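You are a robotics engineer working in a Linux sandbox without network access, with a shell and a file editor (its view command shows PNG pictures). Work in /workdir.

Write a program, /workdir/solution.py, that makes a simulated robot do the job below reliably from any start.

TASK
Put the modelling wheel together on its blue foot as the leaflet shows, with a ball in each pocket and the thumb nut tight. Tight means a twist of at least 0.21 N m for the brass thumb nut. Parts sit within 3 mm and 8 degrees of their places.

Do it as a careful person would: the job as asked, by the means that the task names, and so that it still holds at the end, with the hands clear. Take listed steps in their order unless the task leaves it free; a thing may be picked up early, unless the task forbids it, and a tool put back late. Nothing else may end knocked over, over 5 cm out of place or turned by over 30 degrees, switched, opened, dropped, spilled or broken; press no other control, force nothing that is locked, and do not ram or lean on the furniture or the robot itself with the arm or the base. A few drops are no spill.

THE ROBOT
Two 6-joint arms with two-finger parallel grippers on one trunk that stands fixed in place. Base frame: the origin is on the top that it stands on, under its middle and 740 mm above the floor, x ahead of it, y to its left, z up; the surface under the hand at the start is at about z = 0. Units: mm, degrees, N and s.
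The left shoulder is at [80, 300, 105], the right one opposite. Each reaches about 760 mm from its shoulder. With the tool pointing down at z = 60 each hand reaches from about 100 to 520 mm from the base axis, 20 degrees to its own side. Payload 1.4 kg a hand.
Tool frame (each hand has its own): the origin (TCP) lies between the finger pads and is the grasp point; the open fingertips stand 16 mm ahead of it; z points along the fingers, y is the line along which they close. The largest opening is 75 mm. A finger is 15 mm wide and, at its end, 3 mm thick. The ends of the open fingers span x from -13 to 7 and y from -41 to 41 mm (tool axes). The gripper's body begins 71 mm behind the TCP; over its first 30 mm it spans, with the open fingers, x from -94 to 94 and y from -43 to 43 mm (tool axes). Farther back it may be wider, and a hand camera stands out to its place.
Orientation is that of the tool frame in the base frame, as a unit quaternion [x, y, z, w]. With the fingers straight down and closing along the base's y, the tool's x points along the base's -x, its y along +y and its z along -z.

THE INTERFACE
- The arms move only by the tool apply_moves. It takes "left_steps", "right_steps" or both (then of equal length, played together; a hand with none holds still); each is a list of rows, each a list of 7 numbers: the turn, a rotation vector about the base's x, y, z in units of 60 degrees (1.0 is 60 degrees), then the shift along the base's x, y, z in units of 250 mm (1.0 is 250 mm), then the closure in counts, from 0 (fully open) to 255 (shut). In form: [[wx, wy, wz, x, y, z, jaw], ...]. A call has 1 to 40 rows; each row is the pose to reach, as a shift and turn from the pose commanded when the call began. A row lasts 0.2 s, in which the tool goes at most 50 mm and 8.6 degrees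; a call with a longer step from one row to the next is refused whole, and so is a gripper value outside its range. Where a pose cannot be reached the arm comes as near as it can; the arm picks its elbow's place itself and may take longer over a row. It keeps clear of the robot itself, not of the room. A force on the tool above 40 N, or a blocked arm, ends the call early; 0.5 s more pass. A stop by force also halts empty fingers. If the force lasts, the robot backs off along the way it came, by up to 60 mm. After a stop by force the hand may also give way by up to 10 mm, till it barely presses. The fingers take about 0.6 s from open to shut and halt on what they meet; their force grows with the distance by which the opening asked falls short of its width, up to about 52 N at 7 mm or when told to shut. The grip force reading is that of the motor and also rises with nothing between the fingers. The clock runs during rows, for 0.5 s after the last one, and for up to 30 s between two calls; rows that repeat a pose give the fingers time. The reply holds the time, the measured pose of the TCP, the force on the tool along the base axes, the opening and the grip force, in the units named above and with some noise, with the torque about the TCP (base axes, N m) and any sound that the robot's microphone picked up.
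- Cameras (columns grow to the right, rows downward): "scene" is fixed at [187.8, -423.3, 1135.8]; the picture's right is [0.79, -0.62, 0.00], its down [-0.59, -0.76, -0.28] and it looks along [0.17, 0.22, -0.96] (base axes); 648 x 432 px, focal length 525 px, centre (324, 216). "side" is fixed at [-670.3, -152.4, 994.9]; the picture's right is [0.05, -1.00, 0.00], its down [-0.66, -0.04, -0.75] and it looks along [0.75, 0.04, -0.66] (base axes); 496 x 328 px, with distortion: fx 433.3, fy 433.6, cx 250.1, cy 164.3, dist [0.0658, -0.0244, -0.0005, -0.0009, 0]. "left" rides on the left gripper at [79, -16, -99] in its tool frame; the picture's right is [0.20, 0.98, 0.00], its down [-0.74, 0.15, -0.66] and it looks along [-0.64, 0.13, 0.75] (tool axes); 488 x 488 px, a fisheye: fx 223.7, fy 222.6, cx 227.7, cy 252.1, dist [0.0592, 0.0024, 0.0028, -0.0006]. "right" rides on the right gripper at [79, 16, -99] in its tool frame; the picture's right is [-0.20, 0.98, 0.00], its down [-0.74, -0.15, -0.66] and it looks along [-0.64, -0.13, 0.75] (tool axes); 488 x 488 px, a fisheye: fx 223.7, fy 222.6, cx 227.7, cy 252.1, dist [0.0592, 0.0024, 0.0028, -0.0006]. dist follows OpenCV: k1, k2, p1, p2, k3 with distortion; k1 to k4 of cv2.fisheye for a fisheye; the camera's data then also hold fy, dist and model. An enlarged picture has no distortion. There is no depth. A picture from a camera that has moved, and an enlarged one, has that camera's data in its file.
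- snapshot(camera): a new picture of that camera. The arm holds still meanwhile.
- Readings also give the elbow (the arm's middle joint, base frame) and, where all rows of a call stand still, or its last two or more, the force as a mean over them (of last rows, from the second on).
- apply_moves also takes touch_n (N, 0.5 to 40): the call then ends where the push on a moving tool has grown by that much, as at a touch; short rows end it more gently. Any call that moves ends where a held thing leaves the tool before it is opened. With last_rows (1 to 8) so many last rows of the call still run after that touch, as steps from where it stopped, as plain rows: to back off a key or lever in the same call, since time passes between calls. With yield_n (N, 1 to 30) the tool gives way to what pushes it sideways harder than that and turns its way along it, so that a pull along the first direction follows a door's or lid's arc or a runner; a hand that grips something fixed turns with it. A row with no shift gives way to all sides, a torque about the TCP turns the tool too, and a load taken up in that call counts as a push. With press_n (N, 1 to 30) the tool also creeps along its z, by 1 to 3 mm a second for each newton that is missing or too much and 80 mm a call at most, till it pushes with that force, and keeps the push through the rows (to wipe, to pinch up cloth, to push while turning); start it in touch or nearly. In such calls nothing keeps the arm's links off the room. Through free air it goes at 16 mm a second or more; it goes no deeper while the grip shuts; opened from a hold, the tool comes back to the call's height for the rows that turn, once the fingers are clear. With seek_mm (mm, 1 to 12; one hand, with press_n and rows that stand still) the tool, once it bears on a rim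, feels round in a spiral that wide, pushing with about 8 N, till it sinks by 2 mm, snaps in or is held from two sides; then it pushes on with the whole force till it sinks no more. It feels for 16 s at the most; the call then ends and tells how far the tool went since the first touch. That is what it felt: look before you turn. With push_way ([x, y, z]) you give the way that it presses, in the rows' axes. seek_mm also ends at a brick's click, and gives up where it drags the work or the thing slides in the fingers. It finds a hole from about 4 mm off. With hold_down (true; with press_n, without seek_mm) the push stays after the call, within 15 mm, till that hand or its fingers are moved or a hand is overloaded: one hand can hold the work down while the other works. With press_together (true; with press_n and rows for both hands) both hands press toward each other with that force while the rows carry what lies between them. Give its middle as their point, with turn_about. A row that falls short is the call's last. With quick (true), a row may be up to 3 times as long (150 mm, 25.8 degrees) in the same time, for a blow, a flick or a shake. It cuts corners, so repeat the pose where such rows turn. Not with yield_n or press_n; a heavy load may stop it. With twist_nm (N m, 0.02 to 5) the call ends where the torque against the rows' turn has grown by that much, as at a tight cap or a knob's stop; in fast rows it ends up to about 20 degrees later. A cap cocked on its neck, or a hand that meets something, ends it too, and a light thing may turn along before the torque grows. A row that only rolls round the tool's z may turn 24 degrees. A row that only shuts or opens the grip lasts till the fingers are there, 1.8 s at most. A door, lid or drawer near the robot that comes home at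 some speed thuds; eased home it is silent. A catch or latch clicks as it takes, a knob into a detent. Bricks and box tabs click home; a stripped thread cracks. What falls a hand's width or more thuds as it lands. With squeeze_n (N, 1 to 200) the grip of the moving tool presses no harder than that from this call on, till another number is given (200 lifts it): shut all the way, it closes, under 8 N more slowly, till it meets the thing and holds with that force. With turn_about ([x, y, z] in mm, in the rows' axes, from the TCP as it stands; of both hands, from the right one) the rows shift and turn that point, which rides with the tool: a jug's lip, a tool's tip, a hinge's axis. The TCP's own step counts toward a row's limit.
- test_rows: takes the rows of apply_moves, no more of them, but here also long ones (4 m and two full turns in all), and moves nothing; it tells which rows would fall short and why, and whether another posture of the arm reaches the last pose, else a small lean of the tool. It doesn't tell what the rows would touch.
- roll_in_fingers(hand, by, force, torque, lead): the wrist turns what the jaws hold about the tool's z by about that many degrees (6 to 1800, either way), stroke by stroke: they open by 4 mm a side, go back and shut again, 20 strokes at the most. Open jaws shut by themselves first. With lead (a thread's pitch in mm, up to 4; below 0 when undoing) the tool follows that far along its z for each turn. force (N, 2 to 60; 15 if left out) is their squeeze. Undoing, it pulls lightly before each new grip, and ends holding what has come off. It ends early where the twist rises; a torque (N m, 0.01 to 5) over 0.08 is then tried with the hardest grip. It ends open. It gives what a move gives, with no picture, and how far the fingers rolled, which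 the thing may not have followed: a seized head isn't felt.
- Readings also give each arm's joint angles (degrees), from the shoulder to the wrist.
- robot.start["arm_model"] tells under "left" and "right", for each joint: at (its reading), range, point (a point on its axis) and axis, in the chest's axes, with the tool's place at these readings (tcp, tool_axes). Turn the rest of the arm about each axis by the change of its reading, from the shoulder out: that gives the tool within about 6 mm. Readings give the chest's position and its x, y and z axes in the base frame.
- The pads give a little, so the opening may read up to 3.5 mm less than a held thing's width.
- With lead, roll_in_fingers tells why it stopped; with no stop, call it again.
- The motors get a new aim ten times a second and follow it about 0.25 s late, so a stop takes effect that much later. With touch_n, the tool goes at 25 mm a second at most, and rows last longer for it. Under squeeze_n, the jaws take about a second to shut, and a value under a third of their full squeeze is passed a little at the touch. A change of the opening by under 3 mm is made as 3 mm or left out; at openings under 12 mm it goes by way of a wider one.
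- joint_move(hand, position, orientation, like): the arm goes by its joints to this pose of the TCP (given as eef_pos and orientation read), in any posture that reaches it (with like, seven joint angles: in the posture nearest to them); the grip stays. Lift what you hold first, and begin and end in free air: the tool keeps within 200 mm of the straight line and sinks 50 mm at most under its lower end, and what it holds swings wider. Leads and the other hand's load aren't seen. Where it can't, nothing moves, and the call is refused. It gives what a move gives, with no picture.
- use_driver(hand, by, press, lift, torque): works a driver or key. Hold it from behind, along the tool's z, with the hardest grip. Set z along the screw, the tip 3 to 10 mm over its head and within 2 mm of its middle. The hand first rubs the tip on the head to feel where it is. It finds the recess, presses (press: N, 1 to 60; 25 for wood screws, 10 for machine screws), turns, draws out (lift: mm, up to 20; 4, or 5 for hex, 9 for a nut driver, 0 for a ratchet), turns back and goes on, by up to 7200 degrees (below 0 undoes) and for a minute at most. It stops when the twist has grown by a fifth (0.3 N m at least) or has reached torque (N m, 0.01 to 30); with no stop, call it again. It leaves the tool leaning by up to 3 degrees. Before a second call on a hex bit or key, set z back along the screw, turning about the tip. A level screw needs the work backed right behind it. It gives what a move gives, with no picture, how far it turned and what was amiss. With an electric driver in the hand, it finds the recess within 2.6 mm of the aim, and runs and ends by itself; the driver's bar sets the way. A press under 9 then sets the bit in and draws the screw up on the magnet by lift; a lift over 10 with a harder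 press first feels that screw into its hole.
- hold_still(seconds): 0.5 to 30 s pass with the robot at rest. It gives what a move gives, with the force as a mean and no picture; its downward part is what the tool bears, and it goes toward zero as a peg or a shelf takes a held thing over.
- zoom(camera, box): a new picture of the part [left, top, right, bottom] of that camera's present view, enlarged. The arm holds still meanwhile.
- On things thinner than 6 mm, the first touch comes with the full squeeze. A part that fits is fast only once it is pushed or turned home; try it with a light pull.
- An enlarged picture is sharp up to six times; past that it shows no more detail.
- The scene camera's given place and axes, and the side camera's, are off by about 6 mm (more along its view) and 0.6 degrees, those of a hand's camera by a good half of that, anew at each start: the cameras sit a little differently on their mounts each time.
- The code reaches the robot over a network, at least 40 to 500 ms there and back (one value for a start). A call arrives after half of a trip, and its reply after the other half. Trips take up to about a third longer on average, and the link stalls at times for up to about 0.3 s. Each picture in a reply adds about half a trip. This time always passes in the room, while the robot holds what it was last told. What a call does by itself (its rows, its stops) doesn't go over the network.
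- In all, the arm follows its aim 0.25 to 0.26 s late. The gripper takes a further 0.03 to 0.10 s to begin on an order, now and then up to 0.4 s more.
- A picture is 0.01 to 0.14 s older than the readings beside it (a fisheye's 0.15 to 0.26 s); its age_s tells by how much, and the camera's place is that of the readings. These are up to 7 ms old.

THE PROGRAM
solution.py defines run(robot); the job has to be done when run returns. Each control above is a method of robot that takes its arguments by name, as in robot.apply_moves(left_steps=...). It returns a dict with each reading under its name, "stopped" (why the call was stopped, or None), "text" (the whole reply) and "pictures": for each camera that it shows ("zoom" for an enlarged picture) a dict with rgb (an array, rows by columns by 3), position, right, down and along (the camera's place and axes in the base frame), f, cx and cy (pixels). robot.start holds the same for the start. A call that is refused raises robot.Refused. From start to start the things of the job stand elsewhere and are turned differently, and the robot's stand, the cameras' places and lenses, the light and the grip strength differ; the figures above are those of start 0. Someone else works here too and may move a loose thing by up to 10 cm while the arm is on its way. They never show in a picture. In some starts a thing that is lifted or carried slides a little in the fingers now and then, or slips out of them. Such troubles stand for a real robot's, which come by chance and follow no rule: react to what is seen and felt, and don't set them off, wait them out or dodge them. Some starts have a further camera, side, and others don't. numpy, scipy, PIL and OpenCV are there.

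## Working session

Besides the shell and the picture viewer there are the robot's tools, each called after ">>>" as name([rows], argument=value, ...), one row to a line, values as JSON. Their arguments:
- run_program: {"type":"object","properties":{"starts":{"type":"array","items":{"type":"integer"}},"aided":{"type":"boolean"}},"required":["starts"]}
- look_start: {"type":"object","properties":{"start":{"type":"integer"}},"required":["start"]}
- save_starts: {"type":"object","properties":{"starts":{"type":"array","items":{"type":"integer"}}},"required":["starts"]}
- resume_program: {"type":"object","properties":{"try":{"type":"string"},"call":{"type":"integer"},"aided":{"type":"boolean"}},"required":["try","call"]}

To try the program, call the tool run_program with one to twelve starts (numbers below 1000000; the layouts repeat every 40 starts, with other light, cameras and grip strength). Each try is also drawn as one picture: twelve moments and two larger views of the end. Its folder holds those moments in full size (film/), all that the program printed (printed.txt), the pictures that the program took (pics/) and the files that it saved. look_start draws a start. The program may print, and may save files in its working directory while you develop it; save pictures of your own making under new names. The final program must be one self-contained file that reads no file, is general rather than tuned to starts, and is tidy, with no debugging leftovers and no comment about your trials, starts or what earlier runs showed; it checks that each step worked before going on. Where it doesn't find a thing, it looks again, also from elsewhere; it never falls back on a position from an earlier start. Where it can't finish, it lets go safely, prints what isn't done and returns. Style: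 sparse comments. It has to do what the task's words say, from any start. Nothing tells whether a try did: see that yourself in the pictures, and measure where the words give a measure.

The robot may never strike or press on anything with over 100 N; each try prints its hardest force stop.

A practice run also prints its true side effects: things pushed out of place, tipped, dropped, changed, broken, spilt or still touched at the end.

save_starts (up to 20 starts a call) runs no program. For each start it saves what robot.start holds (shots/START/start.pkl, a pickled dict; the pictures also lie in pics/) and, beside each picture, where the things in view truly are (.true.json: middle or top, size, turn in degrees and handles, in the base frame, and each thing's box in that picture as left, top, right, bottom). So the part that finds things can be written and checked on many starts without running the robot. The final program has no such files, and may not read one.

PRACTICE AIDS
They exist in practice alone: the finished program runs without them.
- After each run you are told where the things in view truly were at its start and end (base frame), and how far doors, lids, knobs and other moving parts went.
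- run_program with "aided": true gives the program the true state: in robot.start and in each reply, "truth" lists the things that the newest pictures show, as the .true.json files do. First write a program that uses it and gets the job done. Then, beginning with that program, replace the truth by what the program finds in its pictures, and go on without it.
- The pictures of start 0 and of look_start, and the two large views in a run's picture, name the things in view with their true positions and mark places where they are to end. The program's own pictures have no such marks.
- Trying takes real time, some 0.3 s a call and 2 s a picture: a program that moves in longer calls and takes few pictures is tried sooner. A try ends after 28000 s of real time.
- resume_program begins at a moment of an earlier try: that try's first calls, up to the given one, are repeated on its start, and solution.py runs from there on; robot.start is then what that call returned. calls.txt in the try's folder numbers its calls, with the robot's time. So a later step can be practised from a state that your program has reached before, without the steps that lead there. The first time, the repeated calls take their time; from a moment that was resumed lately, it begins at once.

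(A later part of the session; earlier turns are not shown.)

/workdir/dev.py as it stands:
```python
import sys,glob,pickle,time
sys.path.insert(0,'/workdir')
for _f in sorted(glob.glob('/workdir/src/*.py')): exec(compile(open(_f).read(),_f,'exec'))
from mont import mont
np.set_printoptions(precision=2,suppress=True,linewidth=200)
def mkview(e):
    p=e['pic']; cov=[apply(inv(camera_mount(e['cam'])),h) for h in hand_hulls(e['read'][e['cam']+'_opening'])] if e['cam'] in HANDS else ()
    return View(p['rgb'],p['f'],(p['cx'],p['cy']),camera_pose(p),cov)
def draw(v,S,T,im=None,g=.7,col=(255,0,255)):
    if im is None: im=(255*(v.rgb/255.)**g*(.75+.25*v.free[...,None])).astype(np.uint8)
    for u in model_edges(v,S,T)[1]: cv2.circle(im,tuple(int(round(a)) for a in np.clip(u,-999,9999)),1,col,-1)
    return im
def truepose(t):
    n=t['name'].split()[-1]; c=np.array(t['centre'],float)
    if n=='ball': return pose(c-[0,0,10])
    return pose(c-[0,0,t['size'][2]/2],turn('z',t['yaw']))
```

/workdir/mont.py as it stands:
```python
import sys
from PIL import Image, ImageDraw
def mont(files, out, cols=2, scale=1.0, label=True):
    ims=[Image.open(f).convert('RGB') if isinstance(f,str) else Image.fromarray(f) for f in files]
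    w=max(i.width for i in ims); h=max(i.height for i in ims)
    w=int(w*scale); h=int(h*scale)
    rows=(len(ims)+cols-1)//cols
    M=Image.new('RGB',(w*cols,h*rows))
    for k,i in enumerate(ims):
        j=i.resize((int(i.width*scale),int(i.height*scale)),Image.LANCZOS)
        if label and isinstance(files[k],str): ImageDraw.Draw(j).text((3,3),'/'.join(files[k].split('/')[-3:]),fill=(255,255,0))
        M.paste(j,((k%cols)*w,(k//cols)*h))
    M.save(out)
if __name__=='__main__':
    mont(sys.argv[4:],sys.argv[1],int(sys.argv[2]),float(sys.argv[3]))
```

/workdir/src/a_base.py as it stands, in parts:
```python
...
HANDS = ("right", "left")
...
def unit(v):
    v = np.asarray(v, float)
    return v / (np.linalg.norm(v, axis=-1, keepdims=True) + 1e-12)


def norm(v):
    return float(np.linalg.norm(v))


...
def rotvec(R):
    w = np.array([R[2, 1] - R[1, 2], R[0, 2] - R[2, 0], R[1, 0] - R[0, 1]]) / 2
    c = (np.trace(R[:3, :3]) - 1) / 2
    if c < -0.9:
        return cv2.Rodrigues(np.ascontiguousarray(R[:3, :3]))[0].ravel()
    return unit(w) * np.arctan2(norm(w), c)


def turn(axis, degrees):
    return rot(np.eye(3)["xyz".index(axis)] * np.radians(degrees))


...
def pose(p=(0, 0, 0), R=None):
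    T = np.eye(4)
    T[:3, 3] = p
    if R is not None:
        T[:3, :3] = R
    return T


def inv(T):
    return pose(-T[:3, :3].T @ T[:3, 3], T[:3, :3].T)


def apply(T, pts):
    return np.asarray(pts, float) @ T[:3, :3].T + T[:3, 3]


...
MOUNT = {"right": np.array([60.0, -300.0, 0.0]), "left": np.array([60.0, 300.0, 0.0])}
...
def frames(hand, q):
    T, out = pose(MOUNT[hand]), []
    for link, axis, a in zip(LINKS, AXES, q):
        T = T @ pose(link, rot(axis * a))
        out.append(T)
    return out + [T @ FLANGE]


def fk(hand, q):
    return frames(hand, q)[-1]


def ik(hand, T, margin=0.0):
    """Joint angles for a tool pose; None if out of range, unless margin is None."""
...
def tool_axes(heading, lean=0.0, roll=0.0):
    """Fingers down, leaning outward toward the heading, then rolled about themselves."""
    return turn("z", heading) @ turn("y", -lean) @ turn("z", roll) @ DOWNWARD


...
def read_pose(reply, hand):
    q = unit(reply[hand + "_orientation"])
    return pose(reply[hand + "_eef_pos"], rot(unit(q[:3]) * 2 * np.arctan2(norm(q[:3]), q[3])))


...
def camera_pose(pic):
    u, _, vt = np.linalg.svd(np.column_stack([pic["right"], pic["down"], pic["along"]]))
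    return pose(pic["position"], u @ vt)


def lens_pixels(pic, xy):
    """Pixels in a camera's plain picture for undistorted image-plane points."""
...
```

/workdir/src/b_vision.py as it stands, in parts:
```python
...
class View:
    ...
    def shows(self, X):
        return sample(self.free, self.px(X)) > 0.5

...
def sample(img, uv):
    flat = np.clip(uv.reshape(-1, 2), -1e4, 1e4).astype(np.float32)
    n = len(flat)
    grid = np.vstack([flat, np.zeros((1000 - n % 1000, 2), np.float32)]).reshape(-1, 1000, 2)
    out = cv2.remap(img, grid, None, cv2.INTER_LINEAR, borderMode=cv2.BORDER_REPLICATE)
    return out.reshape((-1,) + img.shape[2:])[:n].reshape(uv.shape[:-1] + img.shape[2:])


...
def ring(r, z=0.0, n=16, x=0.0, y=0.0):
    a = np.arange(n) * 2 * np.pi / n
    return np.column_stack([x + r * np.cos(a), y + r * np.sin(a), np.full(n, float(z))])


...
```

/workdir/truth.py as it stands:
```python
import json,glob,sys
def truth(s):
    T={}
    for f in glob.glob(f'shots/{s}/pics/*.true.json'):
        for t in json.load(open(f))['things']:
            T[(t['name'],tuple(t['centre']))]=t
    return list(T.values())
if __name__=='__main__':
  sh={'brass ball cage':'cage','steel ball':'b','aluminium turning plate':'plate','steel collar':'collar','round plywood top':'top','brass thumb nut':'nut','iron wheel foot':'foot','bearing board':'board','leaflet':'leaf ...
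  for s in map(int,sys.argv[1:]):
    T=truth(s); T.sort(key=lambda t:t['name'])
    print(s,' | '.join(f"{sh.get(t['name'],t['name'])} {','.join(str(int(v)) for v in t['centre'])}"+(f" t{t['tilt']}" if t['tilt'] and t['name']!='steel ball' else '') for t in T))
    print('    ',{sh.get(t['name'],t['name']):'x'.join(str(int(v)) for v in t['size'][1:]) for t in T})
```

>>> run_program(starts=[4,6,9], aided=true)

```text
start 4: the program ran to its end; ended at 107 s after 104 calls; force stops 0; side effects: none; picture: runs/007_start4/film.png
truly, at the start (base frame, mm): brass ball cage middle [415.0, 35.0, 24.0], turned -90.0 degrees; steel ball middle [367.0, -60.0, 10.0], turned -89.0 degrees; steel ball middle [439.0, 219.0, 10.0], turned 134.0 degrees; steel ball middle [203.0, 145.0, 10.0], turned -120.0 degrees; steel ball middle [441.0, 125.0, 24.0], turned -128.0 degrees; steel ball middle [301.0, -39.0, 24.0], turned -175.0 degrees; steel ball middle [402.0, -113.0, 10.0], turned 9.0 degrees; aluminium turning plate middle [276.0, -422.0, 12.0], turned -93.0 degrees; steel collar middle [62.0, -119.0, 5.0], turned 177.0 degrees; round plywood top middle [488.0, -616.0, 48.0], turned 124.0 degrees; brass thumb nut middle [253.0, -27.0, 20.0], turned 17.0 degrees; iron wheel foot middle [280.0, -180.0, 44.0], turned -90.0 degrees; bearing board middle [368.0, 72.0, 13.0], turned -90.0 degrees; leaflet middle [641.0, -180.0, 133.0], turned -96.0 degrees
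truly, at the end (base frame, mm): brass ball cage middle [415.0, 35.0, 24.0], turned -90.0 degrees; steel ball middle [367.0, -60.0, 10.0], turned -89.0 degrees; steel ball middle [439.0, 219.0, 10.0], turned 134.0 degrees; steel ball middle [203.0, 145.0, 10.0], turned -120.0 degrees; steel ball middle [441.0, 125.0, 24.0], turned -128.0 degrees; steel ball middle [301.0, -39.0, 24.0], turned -175.0 degrees; steel ball middle [402.0, -113.0, 10.0], turned 9.0 degrees; aluminium turning plate middle [276.0, -422.0, 12.0], turned -93.0 degrees; steel collar middle [62.0, -119.0, 5.0], turned 177.0 degrees; round plywood top middle [488.0, -616.0, 48.0], turned 124.0 degrees; brass thumb nut middle [253.0, -27.0, 20.0], turned 17.0 degrees; bearing board middle [368.0, 72.0, 13.0], turned -90.0 degrees; leaflet middle [641.0, -180.0, 133.0], turned -96.0 degrees
clock: 106.6
left_eef_pos: [386.7, 297.4, 135.8]
left_orientation: [-0.002, 1.0, -0.003, -0.001]
left_force: [0.1, 0.1, 1.4]
left_wrist_torque: [-0.02, 0.01, 0.03]
left_opening: 75.0
left_gripper_force: 0.0
left_joint angles: [0.2, 22.4, 0.0, 75.3, 82.4, 89.7, 0.5]
left_elbow: [180.1, 299.0, 349.0]
right_eef_pos: [509.6, -560.0, 170.7]
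right_orientation: [0.002, 0.94, -0.172, 0.295]
right_force: [-3.4, 2.0, 0.1]
right_wrist_torque: [-0.01, -0.01, -0.03]
right_opening: 75.0
right_gripper_force: 0.1
right_joint angles: [-27.1, 28.6, 0.0, 65.5, 46.1, 92.1, -27.6]
right_elbow: [190.2, -367.0, 337.0]
right joints allow a turn about the tool's z of: [150.0, -90.0]
chest position: [0.1, -0.2, 104.9]
chest axes: [[1.0, 0.0, 0.0], [0.0, 1.0, 0.0], [0.0, 0.0, 1.0]] dict_keys(['stopped', 'text', 'clock', 'left_eef_pos', 'left_orientation', 'left_force', 'left_wrist_torque', 'left_opening', 'left_gripper_force', 'left_joint angles', 'left_elbow', 'right_eef_pos', 'right_orientation', 'right_force', 'right_wrist_torque', 'right_opening', 'right_gripper_force', 'right_joint angles', 'right_elbow', "right joints allow a turn about the tool's z of", 'chest position', 'chest axes', 'truth', 'pictures']) [509.6, -560.0, 170.7] [0.002, 0.94, -0.172, 0.295]

start 6: the program ran to its end; ended at 86 s after 104 calls; force stops 0; side effects: none; picture: runs/007_start6/film.png
truly, at the start (base frame, mm): brass ball cage middle [415.0, 35.0, 24.0], turned -90.0 degrees; steel ball middle [212.0, 103.0, 10.0], turned -55.0 degrees; steel ball middle [495.0, -90.0, 10.0], turned 172.0 degrees; steel ball middle [214.0, -3.0, 10.0], turned -132.0 degrees; steel ball middle [437.0, 183.0, 24.0], turned 14.0 degrees; steel ball middle [435.0, -180.0, 10.0], turned 123.0 degrees; steel ball middle [279.0, 309.0, 10.0], turned -41.0 degrees; aluminium turning plate middle [235.0, -376.0, 12.0], turned 105.0 degrees; steel collar middle [314.0, 256.0, 5.0], turned 104.0 degrees; round plywood top middle [514.0, -505.0, 48.0], turned -46.0 degrees; brass thumb nut middle [159.0, -55.0, 6.0], turned 71.0 degrees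; iron wheel foot middle [280.0, -180.0, 44.0], turned -90.0 degrees; bearing board middle [368.0, 72.0, 13.0], turned -90.0 degrees; leaflet middle [651.0, -91.0, 133.0], turned -90.0 degrees
truly, at the end (base frame, mm): brass ball cage middle [415.0, 35.0, 24.0], turned -90.0 degrees; steel ball middle [212.0, 103.0, 10.0], turned -55.0 degrees; steel ball middle [495.0, -90.0, 10.0], turned 172.0 degrees; steel ball middle [214.0, -3.0, 10.0], turned -132.0 degrees; steel ball middle [437.0, 183.0, 24.0], turned 14.0 degrees; steel ball middle [435.0, -180.0, 10.0], turned 123.0 degrees; steel ball middle [279.0, 309.0, 10.0], turned -41.0 degrees; aluminium turning plate middle [235.0, -376.0, 12.0], turned 105.0 degrees; steel collar middle [314.0, 256.0, 5.0], turned 104.0 degrees; round plywood top middle [514.0, -505.0, 48.0], turned -46.0 degrees; brass thumb nut middle [159.0, -55.0, 6.0], turned 71.0 degrees; bearing board middle [368.0, 72.0, 13.0], turned -90.0 degrees
clock: 85.8
left_eef_pos: [386.8, 296.8, 140.6]
left_orientation: [-0.001, 1.0, 0.0, -0.001]
left_force: [-0.1, 0.7, -0.2]
left_wrist_torque: [0.03, 0.02, 0.0]
left_opening: 74.9
left_gripper_force: 0.0
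left_joint angles: [0.5, 22.5, 0.0, 74.0, 83.6, 90.0, 0.6]
left_elbow: [180.7, 298.9, 349.0]
right_eef_pos: [508.8, -559.0, 170.4]
right_orientation: [0.005, 0.941, -0.171, 0.293]
right_force: [-0.8, -0.2, -0.1]
right_wrist_torque: [0.02, -0.03, 0.01]
right_opening: 74.9
right_gripper_force: 0.0
right_joint angles: [-27.1, 28.6, 0.0, 65.4, 46.4, 92.2, -27.3]
right_elbow: [189.9, -367.0, 337.0]
right joints allow a turn about the tool's z of: [150.0, -90.0]
chest position: [0.0, 0.1, 104.9]
chest axes: [[1.0, 0.0, 0.0], [0.0, 1.0, 0.0], [0.0, 0.0, 1.0]] dict_keys(['stopped', 'text', 'clock', 'left_eef_pos', 'left_orientation', 'left_force', 'left_wrist_torque', 'left_opening', 'left_gripper_force', 'left_joint angles', 'left_elbow', 'right_eef_pos', 'right_orientation', 'right_force', 'right_wrist_torque', 'right_opening', 'right_gripper_force', 'right_joint angles', 'right_elbow', "right joints allow a turn about the tool's z of", 'chest position', 'chest axes', 'truth', 'pictures']) [508.8, -559.0, 170.4] [0.005, 0.941, -0.171, 0.293]

start 9: the program ran to its end; ended at 92 s after 104 calls; force stops 0; side effects: none; picture: runs/007_start9/film.png
truly, at the start (base frame, mm): brass ball cage middle [415.0, 35.0, 24.0], turned -90.0 degrees; steel ball middle [231.0, 85.0, 10.0], turned 150.0 degrees; steel ball middle [188.0, 91.0, 10.0], turned -2.0 degrees; steel ball middle [332.0, 223.0, 10.0], turned 51.0 degrees; steel ball middle [416.0, -222.0, 10.0], turned 103.0 degrees; steel ball middle [393.0, -147.0, 10.0], turned -170.0 degrees; steel ball middle [489.0, -261.0, 10.0], turned -45.0 degrees; aluminium turning plate middle [209.0, -429.0, 12.0], turned 67.0 degrees; steel collar middle [421.0, -88.0, 5.0], turned 1.0 degrees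; round plywood top middle [485.0, -572.0, 48.0], turned 139.0 degrees; brass thumb nut middle [399.0, 176.0, 20.0], turned 124.0 degrees; iron wheel foot middle [280.0, -180.0, 44.0], turned -90.0 degrees; bearing board middle [368.0, 72.0, 13.0], turned -90.0 degrees; leaflet middle [657.0, -179.0, 133.0], turned -93.0 degrees
truly, at the end (base frame, mm): brass ball cage middle [415.0, 35.0, 24.0], turned -90.0 degrees; steel ball middle [231.0, 85.0, 10.0], turned 150.0 degrees; steel ball middle [188.0, 91.0, 10.0], turned -2.0 degrees; steel ball middle [332.0, 223.0, 10.0], turned 51.0 degrees; steel ball middle [416.0, -222.0, 10.0], turned 103.0 degrees; steel ball middle [393.0, -147.0, 10.0], turned -170.0 degrees; steel ball middle [489.0, -261.0, 10.0], turned -45.0 degrees; aluminium turning plate middle [209.0, -429.0, 12.0], turned 67.0 degrees; steel collar middle [421.0, -88.0, 5.0], turned 1.0 degrees; round plywood top middle [485.0, -572.0, 48.0], turned 139.0 degrees; brass thumb nut middle [399.0, 176.0, 20.0], turned 124.0 degrees; bearing board middle [368.0, 72.0, 13.0], turned -90.0 degrees; leaflet middle [657.0, -179.0, 133.0], turned -93.0 degrees
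clock: 91.9
left_eef_pos: [388.9, 296.7, 123.9]
left_orientation: [0.0, 1.0, -0.001, 0.0]
left_force: [0.1, 0.0, 0.0]
left_wrist_torque: [-0.01, 0.01, 0.0]
left_opening: 75.0
left_gripper_force: 0.0
left_joint angles: [0.5, 22.6, 0.0, 77.6, 79.8, 89.9, 0.5]
left_elbow: [181.0, 299.0, 349.1]
right_eef_pos: [510.2, -559.6, 171.1]
right_orientation: [0.001, 0.94, -0.17, 0.295]
right_force: [-2.0, 0.0, -0.3]
right_wrist_torque: [0.0, -0.04, 0.0]
right_opening: 75.0
right_gripper_force: 0.2
right_joint angles: [-27.1, 28.8, 0.0, 65.0, 46.4, 91.9, -27.6]
right_elbow: [191.1, -367.0, 335.9]
right joints allow a turn about the tool's z of: [150.0, -90.0]
chest position: [-0.1, -0.0, 104.9]
chest axes: [[1.0, 0.0, 0.0], [0.0, 1.0, 0.0], [0.0, 0.0, 1.0]] dict_keys(['stopped', 'text', 'clock', 'left_eef_pos', 'left_orientation', 'left_force', 'left_wrist_torque', 'left_opening', 'left_gripper_force', 'left_joint angles', 'left_elbow', 'right_eef_pos', 'right_orientation', 'right_force', 'right_wrist_torque', 'right_opening', 'right_gripper_force', 'right_joint angles', 'right_elbow', "right joints allow a turn about the tool's z of", 'chest position', 'chest axes', 'truth', 'pictures']) [510.2, -559.6, 171.1] [0.001, 0.94, -0.17, 0.295]
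```

```bash
cd /workdir && python -c "import matplotlib; print(matplotlib.__version__)"; cat > plot.py <<'E'
import numpy as np, cv2
def plot(panels,out,cols=3,w=400,h=260):
    rows=(len(panels)+cols-1)//cols; im=np.full((rows*h,cols*w,3),255,np.uint8)
    C=[(255,0,0),(0,150,0),(0,0,255),(0,160,200),(200,0,200),(90,90,90),(200,200,0)]
    for k,(title,series) in enumerate(panels):
        ox,oy=(k%cols)*w,(k//cols)*h
        X=np.concatenate([np.asarray(s[0],float) for s in series]); Y=np.concatenate([np.asarray(s[1],float) for s in series])
        x0,x1,y0,y1=X.min(),X.max()+1e-9,Y.min(),Y.max()+1e-9
        f=lambda x,y:(int(ox+45+(x-x0)/(x1-x0)*(w-55)),int(oy+h-20-(y-y0)/(y1-y0)*(h-40)))
        for y in np.linspace(y0,y1,5):
            cv2.line(im,f(x0,y),f(x1,y),(225,225,225)); cv2.putText(im,'%.2f'%y,(ox,f(x0,y)[1]+3),0,.35,(0,0,0))
        for x in np.linspace(x0,x1,5): cv2.putText(im,'%.4g'%x,(f(x,y0)[0]-20,oy+h-5),0,.35,(0,0,0))
        cv2.putText(im,title,(ox+50,oy+12),0,.45,(0,0,0))
        for i,(x,y) in enumerate(series):
            p=np.array([f(a,b) for a,b in zip(x,y)],np.int32); cv2.polylines(im,[p],False,C[i%7],1,cv2.LINE_AA)
            for a in p: cv2.circle(im,tuple(int(v) for v in a),1,C[i%7],-1)
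    cv2.imwrite(out,im)
E
python - <<'E'
import pickle,numpy as np
from plot import plot
L=[pickle.load(open(f'runs/007_start{s}/log.pkl','rb')) for s in (4,6,9)]
plot([(f'j{j+1} cmd-read',[(range(len(l)),[e[1][j]-e[2][j] for e in l]) for l in L]) for j in range(6)],'tmp/a.png',2,750,280)
E
```

```text
Traceback (most recent call last):
  File "<string>", line 1, in <module>
    import matplotlib; print(matplotlib.__version__)
    ^^^^^^^^^^^^^^^^^
ModuleNotFoundError: No module named 'matplotlib'
```

View /workdir/tmp/a.png

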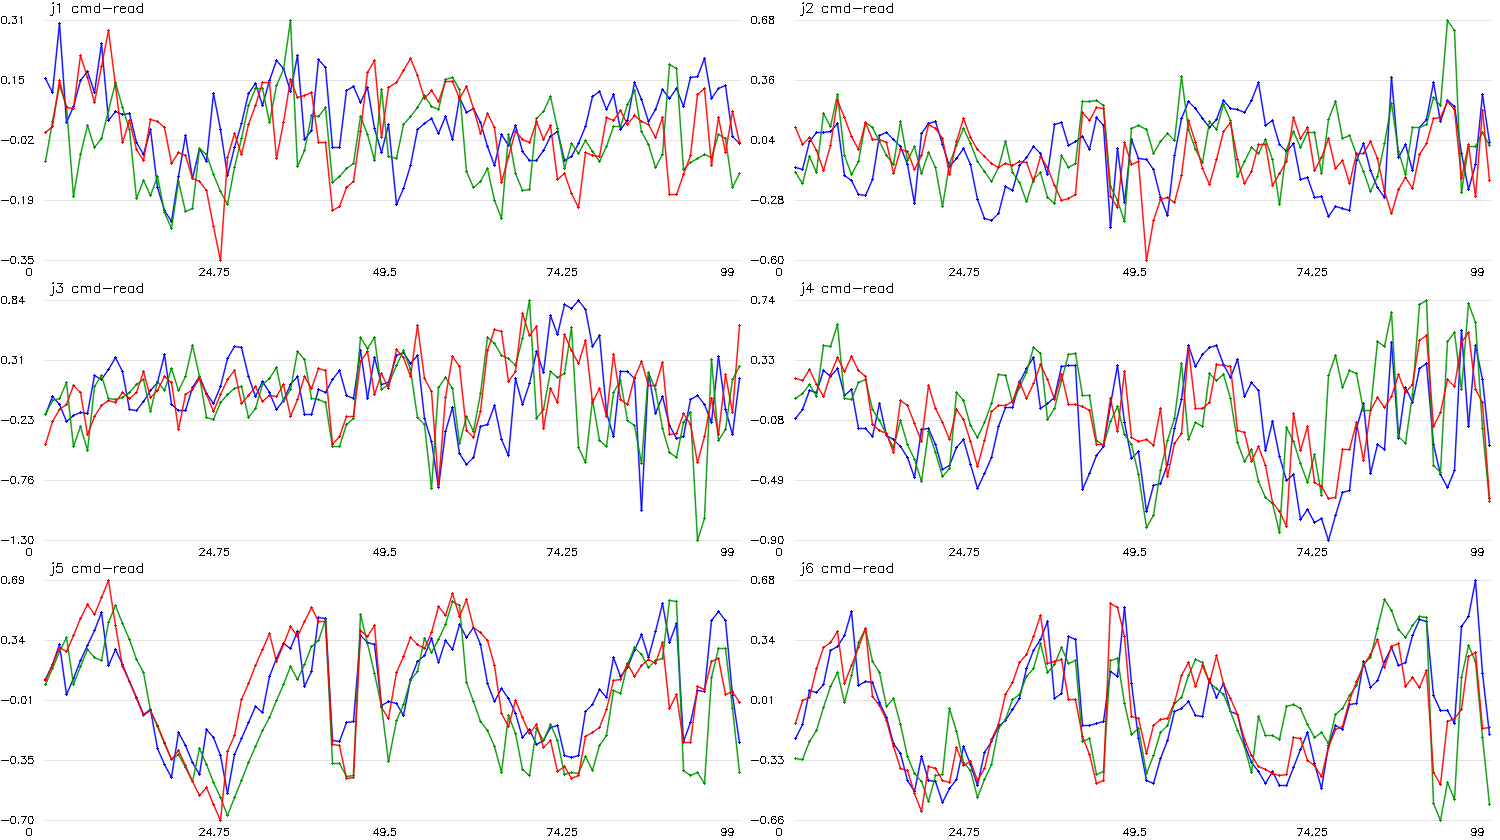

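```bash
cd /workdir && python - <<'E'
exec(open('dev.py').read())
from plot import plot
L=[pickle.load(open(f'runs/007_start{s}/log.pkl','rb')) for s in (4,6,9)]
h='right'
Gs=(pose(MOUNT[h]+[300,0,150],tool_axes(0,10)),pose(MOUNT[h]+turn('z',-30)@[520,0,170],tool_axes(-30,40,30)))
E=[]
for l in L:
    e=[]
    for i,x in enumerate(l):
        q0=ik(h,Gs[i//50]); A=fk(h,q0+np.radians(x[1])); B=fk(h,q0+np.radians(x[2]))
        Z=turn('z',30*(i//50))
        e.append(np.r_[Z@(B[:3,3]-A[:3,3]),Z@np.degrees(rotvec(B[:3,:3]@A[:3,:3].T))])
    E.append(np.array(e))
    print(E[-1][:50].std(0),E[-1][50:].std(0),np.diff(E[-1][:39],axis=0).std(0))
plot([('read-cmd '+'x y z rx ry rz'.split()[j],[(range(100),e[:,j]) for e in E]) for j in range(6)],'tmp/a.png',2,750,280)
E
```

```text
[0.99 0.43 0.44 0.23 0.21 0.25] [0.83 0.74 1.12 0.13 0.21 0.31] [0.56 0.43 0.32 0.13 0.13 0.11]
[1.1  0.77 0.58 0.3  0.19 0.25] [1.11 0.66 1.12 0.16 0.2  0.35] [0.51 0.46 0.5  0.1  0.13 0.12]
[0.88 0.47 0.48 0.31 0.16 0.28] [0.95 0.59 1.27 0.16 0.18 0.28] [0.54 0.31 0.5  0.12 0.14 0.14]
```

View /workdir/tmp/a.png

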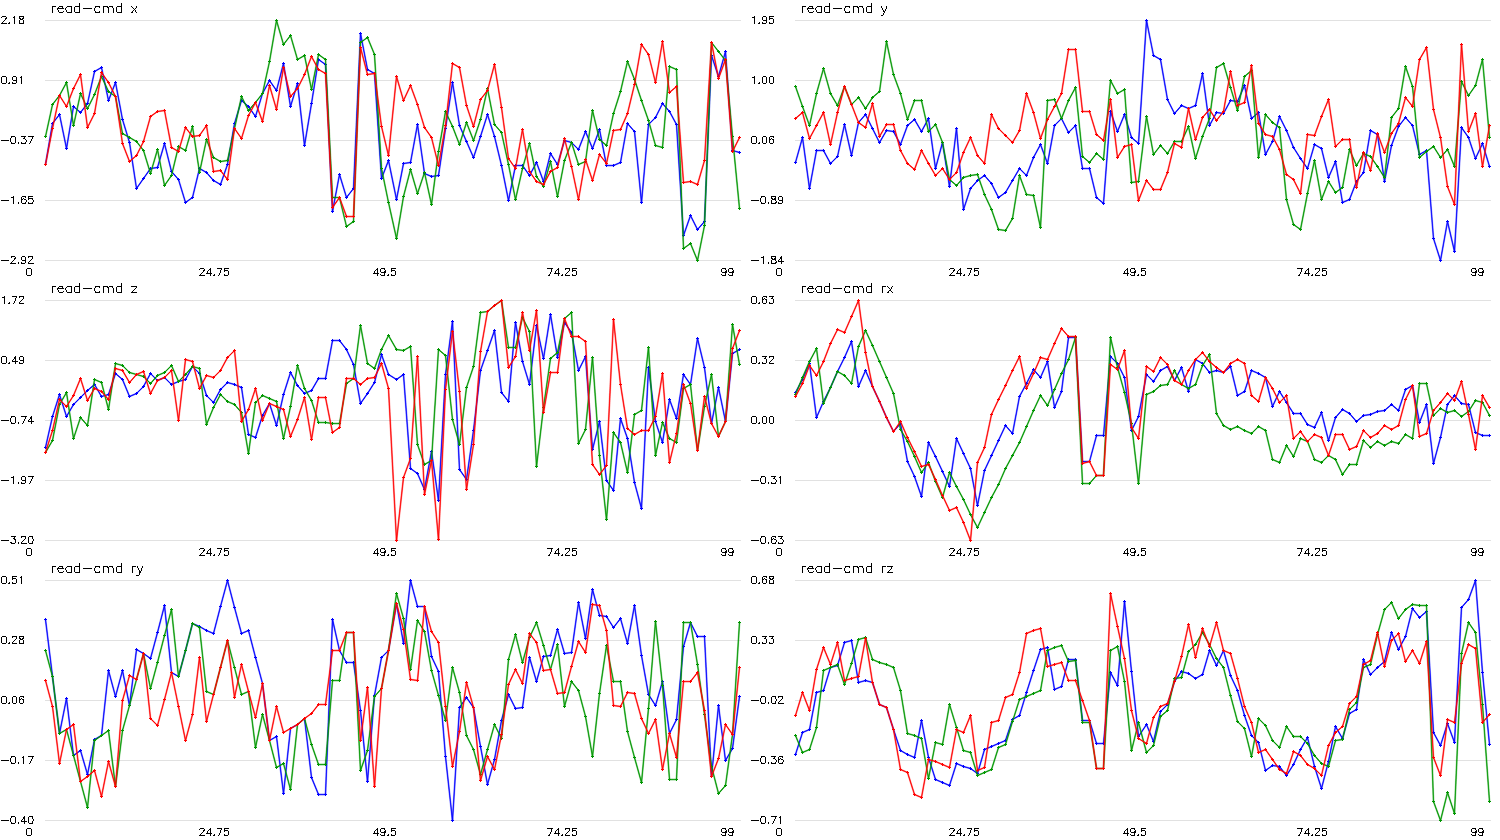

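```bash
cd /workdir
python - <<'E'
exec(open('dev.py').read())
ims=[]
def rect(v,c,yaw,z,half=140,k=2.2):
    a=np.arange(-half,half,1/k); x,y=np.meshgrid(a,-a)
    X=apply(pose([c[0],c[1],0],turn('z',yaw)),np.dstack([x,y,np.full_like(x,z)]))
    return sample(v.rgb,v.px(X))*v.shows(X)[...,None]
for s in (0,3,9,11,15,18):
    log,tr=pickle.load(open(f'runs/006_start{s}/log.pkl','rb'))
    b=[t for t in tr if 'board' in t['name']][0]
    R=[rect(mkview(e),b['centre'],b['yaw'],14) for e in log if e['tag'][0]=='tile']
    im=np.max(R,0); ims.append((255*(im/255.)**.55).astype(np.uint8)); print(s,b,mkview([e for e in log if e['tag'][0]=='tile'][0]).eye)
mont(ims,'tmp/a.png',3,1)
E
```

```text
0 {'name': 'bearing board', 'centre': [244.0, 64.0, 13.0], 'size': [225.0, 235.0, 26.0], 'yaw': -45.0, 'tilt': 0, 'foot_top_z': [0.0, 26.0]} [ 187.8 -423.3 1135.8]
3 {'name': 'bearing board', 'centre': [279.0, 28.0, 13.0], 'size': [225.0, 235.0, 26.0], 'yaw': -45.0, 'tilt': 0, 'foot_top_z': [0.0, 26.0]} [ 451.3  -83.6 1166.7]
9 {'name': 'bearing board', 'centre': [368.0, 72.0, 13.0], 'size': [225.0, 235.0, 26.0], 'yaw': -90.0, 'tilt': 0, 'foot_top_z': [0.0, 26.0]} [ 601.3   33.1 1170.2]
11 {'name': 'bearing board', 'centre': [268.0, 38.0, 13.0], 'size': [225.0, 235.0, 26.0], 'yaw': -44.0, 'tilt': 0, 'foot_top_z': [0.0, 26.0]} [  94.2 -395.  1070.4]
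15 {'name': 'bearing board', 'centre': [368.0, 72.0, 13.0], 'size': [225.0, 235.0, 26.0], 'yaw': -90.0, 'tilt': 0, 'foot_top_z': [0.0, 26.0]} [ 198.9 -401.3 1230. ]
18 {'name': 'bearing board', 'centre': [385.0, 60.0, 13.0], 'size': [225.0, 235.0, 26.0], 'yaw': -84.0, 'tilt': 0, 'foot_top_z': [0.0, 26.0]} [-252.2  497.8  841.1]
```

View /workdir/tmp/a.png

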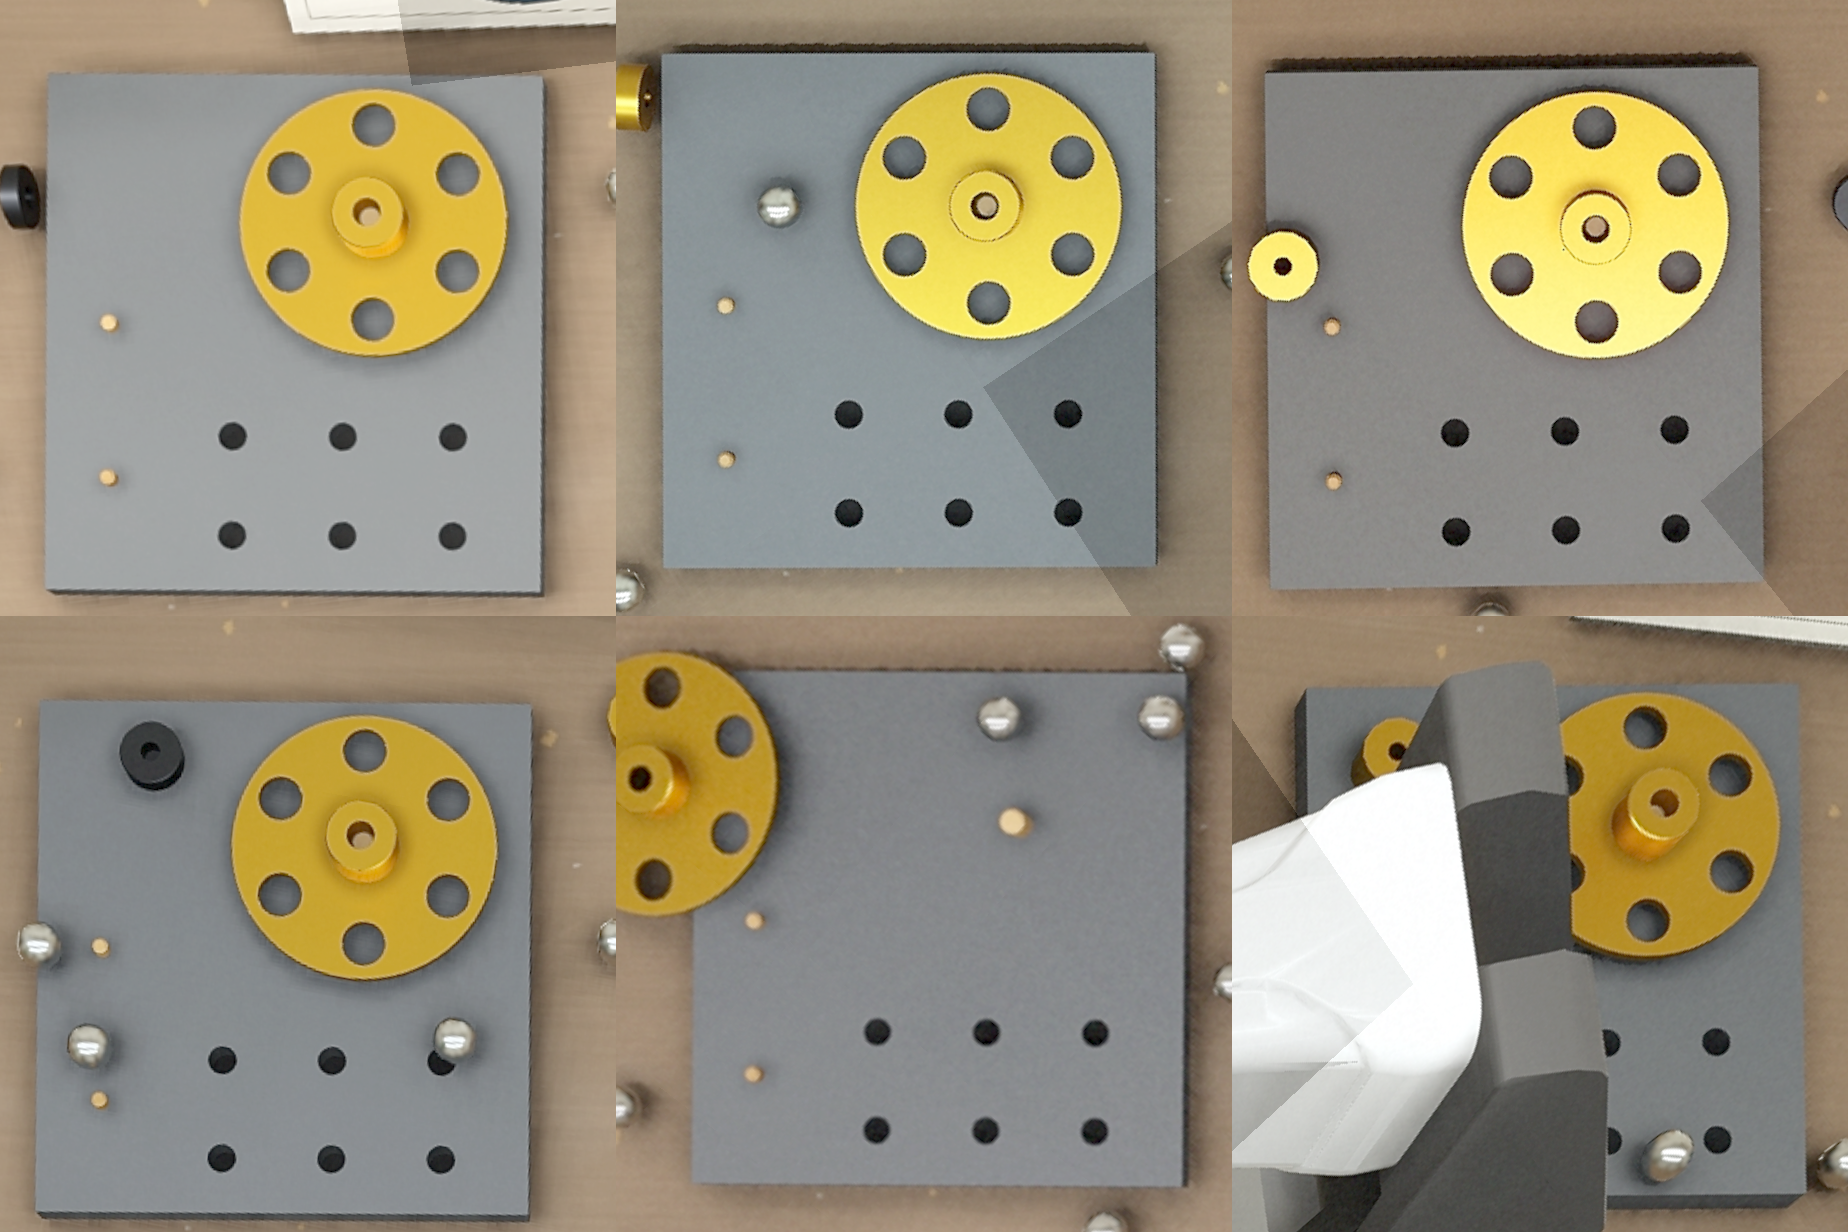

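```bash
cd /workdir
python - <<'E'
exec(open('dev.py').read())
ims=[]
def skel(im,p,st,k):
    C=camera_pose(p)
    def px(X):
        Y=apply(inv(C),X); return (lens_pixels(p,Y[:,:2]/Y[:,2:])*k).astype(np.int32)
    for r,z in((55,0),(55,20),(50,60),(25,100),(25,200),(25,400),(25,600)): cv2.polylines(im,[px(ring(r,z,32))],True,(0,255,0))
    for h in HANDS:
        F=frames(h,ik(h,read_pose(st,h),None))
        cv2.polylines(im,[px(np.array([f[:3,3] for f in F]))],False,(255,0,0))
        for r,z in((40,0),(40,60),(100,0)): cv2.polylines(im,[px(ring(r,z,32)+MOUNT[h])],True,(0,255,255))
for s in range(20):
    st=pickle.load(open(f'shots/{s}/start.pkl','rb'))
    print(s,[ (c,np.round(st['pictures'][c]['position'])) for c in ('scene','side') if c in st['pictures']],np.round(st['left_eef_pos']),np.round(st['right_eef_pos']))
    if 'side' in st['pictures'] and len(ims)<4:
        p=st['pictures']['side']; im=cv2.resize((255*(p['rgb']/255.)**.6).astype(np.uint8),None,fx=2,fy=2,interpolation=cv2.INTER_CUBIC); skel(im,p,st,2); ims.append(im)
mont(ims,'tmp/a.png',2,1)
E
```

```text
0 [('scene', array([ 188., -423., 1136.])), ('side', array([-670., -152.,  995.]))] [309. 297. 131.] [ 399. -298.  131.]
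1 [('scene', array([  -7., -320., 1194.])), ('side', array([459., 380., 982.]))] [399. 298. 123.] [ 399. -297.  131.]
2 [('scene', array([ 137., -415., 1132.])), ('side', array([ 38., 261., 998.]))] [306. 298. 139.] [ 398. -298.  131.]
3 [('scene', array([ 451.,  -84., 1167.])), ('side', array([-154., -159.,  982.]))] [399. 298. 124.] [ 397. -298.  132.]
4 [('scene', array([-151., -330., 1236.])), ('side', array([ 16., 843., 420.]))] [397. 298. 133.] [ 399. -297.  131.]
5 [('scene', array([ 580., -180., 1170.])), ('side', array([-312.,  -54.,  828.]))] [388. 219. 133.] [ 397. -298.  132.]
6 [('scene', array([  -8.,   45., 1138.])), ('side', array([-438.,  674.,  971.]))] [397. 297. 138.] [ 397. -297.  130.]
7 [('scene', array([  62., -163., 1169.])), ('side', array([ -6., 670., 773.]))] [400. 297. 111.] [ 399. -297.  131.]
8 [('scene', array([  53., -134., 1248.])), ('side', array([-290.,  366.,  882.]))] [398. 298. 135.] [ 398. -297.  132.]
9 [('scene', array([ 601.,   33., 1170.])), ('side', array([-100.,  622.,  736.]))] [399. 297. 122.] [ 399. -298.  131.]
10 [('scene', array([ 172., -444., 1157.])), ('side', array([-290.,  290.,  748.]))] [307. 297. 133.] [ 399. -297.  131.]
11 [('scene', array([  94., -395., 1070.])), ('side', array([-381.,   35., 1154.]))] [387. 220. 143.] [ 398. -297.  131.]
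12 [('scene', array([ 164., -370., 1184.])), ('side', array([-447.,  127., 1262.]))] [300. 242. 139.] [ 399. -297.  131.]
13 [('scene', array([ -43., -266., 1182.])), ('side', array([590., 464., 856.]))] [400. 297. 117.] [ 398. -298.  131.]
14 [('scene', array([-133., -352., 1115.])), ('side', array([-95., 483., 857.]))] [398. 297. 132.] [ 398. -297.  131.]
15 [('scene', array([ 199., -401., 1230.])), ('side', array([-321.,  351.,  847.]))] [400. 297. 107.] [ 398. -297.  131.]
16 [('scene', array([ -17., -210., 1178.])), ('side', array([-179.,  502.,  762.]))] [399. 297. 129.] [ 400. -297.  131.]
17 [('scene', array([ 182., -244., 1150.])), ('side', array([-241.,  213.,  738.]))] [399. 298. 135.] [ 399. -297.  131.]
18 [('scene', array([-252.,  498.,  841.])), ('side', array([-612., 1002., 1265.]))] [400. 297. 119.] [ 398. -298.  131.]
19 [('scene', array([ 166., -401., 1114.])), ('side', array([-351.,  231.,  734.]))] [309. 297. 131.] [ 399. -298.  131.]
```

View /workdir/tmp/a.png

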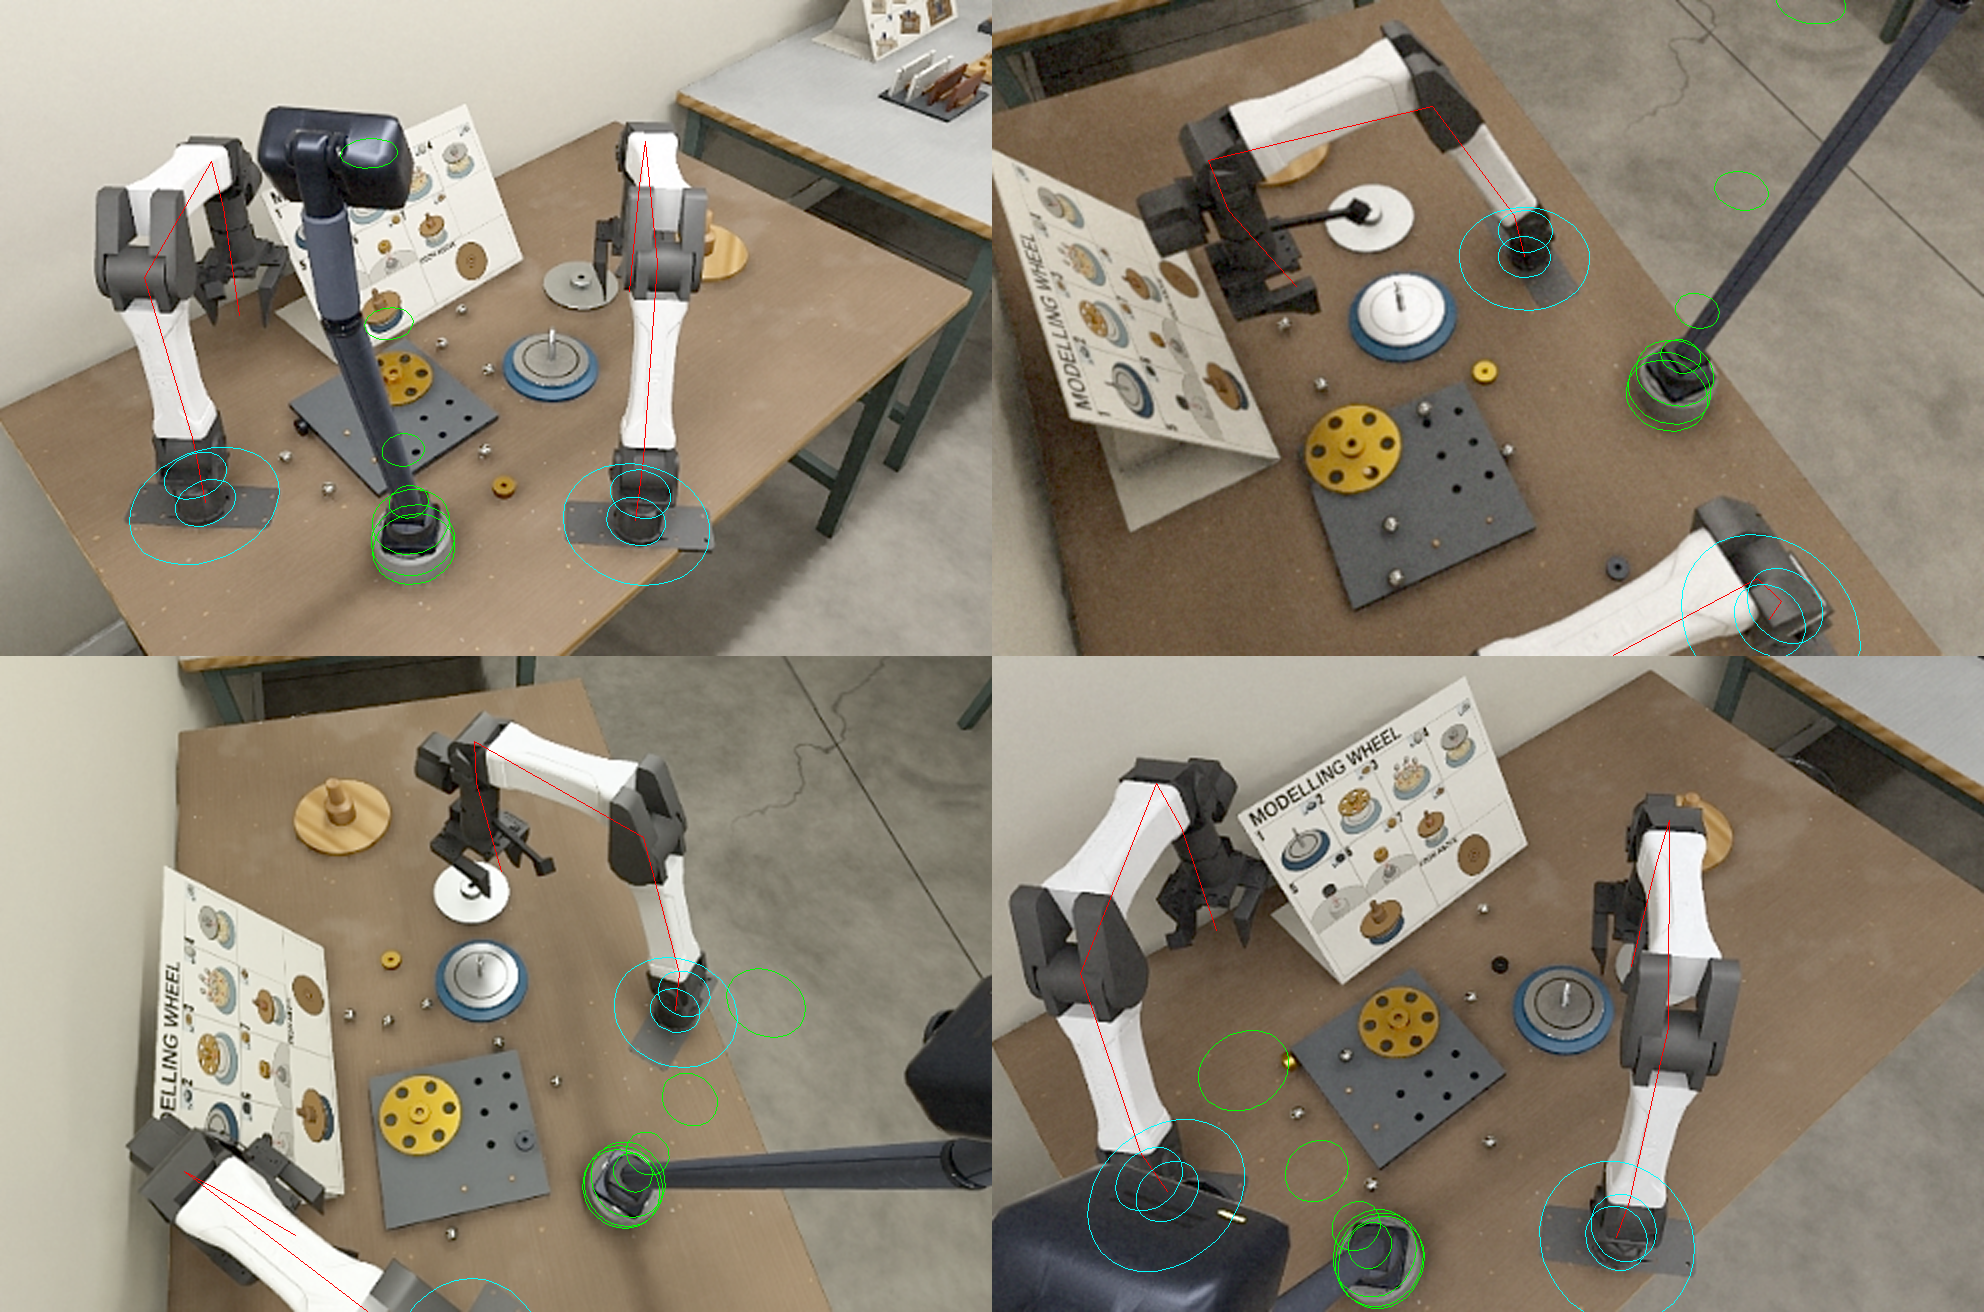

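```bash
cd /workdir && python - <<'E'
exec(open('dev.py').read())
def ray(s,c,uv):
    p=pickle.load(open(f'shots/{s}/start.pkl','rb'))['pictures'][c]; C=camera_pose(p)
    xy=least_squares(lambda x:lens_pixels(p,[x])[0]-uv,[0,0]).x
    return C[:3,3],unit(C[:3,:3]@[*xy,1])
def tri(R):
    A=sum(np.eye(3)-np.outer(d,d) for o,d in R); b=sum((np.eye(3)-np.outer(d,d))@o for o,d in R); X=np.linalg.solve(A,b)
    return X,np.array([norm(np.cross(X-o,d)) for o,d in R])
print('collar',tri([ray(0,'side',np.array([341,325])/2),ray(1,'side',np.array([965,3])/2),ray(2,'side',np.array([950,503])/2)]))
print('bottom',tri([ray(0,'side',np.array([408,490])/2),ray(1,'side',np.array([702,340])/2),ray(2,'side',np.array([665,518])/2)]))
# leaflet corners in start 1 (side) -> local frame with z known
import truth
for s,pts in ((1,[(1281-992,459,0),(1130-992,531,0),(1068-992,416,265)]),(0,[(337,364,0),(523,258,0),(466,104,265),(276,314,0)]),(3,[(1341-992,984-656,0),(1530-992,846-656,0),(1465-992,677-656,265),(1238-992,810-656,265),(1270-992,913-656,0)])):
    L=[t for t in truth.truth(s) if t['name']=='leaflet'][0]; T=pose([*L['centre'][:2],0],turn('z',L['yaw']))
    for u,v,z in pts:
        o,d=ray(s,'side',np.array([u,v])/2); print(s,apply(inv(T),o+d*(z-o[2])/d[2]))
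E
ls runs/002_start0/pics runs/003_start0/pics runs/005_start7/pics | head -80
```

```text
collar (array([-159.62,    4.25,  543.11]), array([4.53, 9.19, 8.69]))
bottom (array([-19.36,  -3.52, 137.83]), array([ 6.59, 11.39, 14.2 ]))
1 [-207.29 -108.37    0.  ]
1 [-208.38   84.65    0.  ]
1 [-207.49   47.64  265.  ]
0 [-211.79  -87.44   -0.  ]
0 [214.25 -94.93   0.  ]
0 [208.85  49.65 265.  ]
0 [-213.71   89.56    0.  ]
3 [-213.04  -97.83    0.  ]
3 [ 207.63 -105.12    0.  ]
3 [200.06  44.21 265.  ]
3 [-206.47   53.11  265.  ]
3 [-212.38   93.98    0.  ]
runs/002_start0/pics:
000_left.json
000_left.png
000_right.json
000_right.png
000_scene.json
000_scene.png
000_side.json
000_side.png
001_zoom.json
001_zoom.png
002_zoom.json
002_zoom.png
003_zoom.json
003_zoom.png
004_zoom.json
004_zoom.png
005_zoom.json
005_zoom.png
006_zoom.json
006_zoom.png
007_zoom.json
007_zoom.png
008_zoom.json
008_zoom.png
009_zoom.json
009_zoom.png
010_zoom.json
010_zoom.png
011_zoom.json
011_zoom.png
012_zoom.json
012_zoom.png

runs/003_start0/pics:
000_left.json
000_left.png
000_right.json
000_right.png
000_scene.json
000_scene.png
000_side.json
000_side.png
014_right.json
014_right.png
015_zoom.json
015_zoom.png
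016_zoom.json
016_zoom.png
017_zoom.json
017_zoom.png
018_zoom.json
018_zoom.png
021_right.json
021_right.png
022_zoom.json
022_zoom.png
023_zoom.json
023_zoom.png

runs/005_start7/pics:
000_left.json
000_left.png
000_right.json
000_right.png
000_scene.json
000_scene.png
000_side.json
000_side.png
007_zoom.json
007_zoom.png
009_zoom.json
009_zoom.png
012_zoom.json
012_zoom.png
017_zoom.json
017_zoom.png
019_zoom.json
019_zoom.png
022_zoom.json
```

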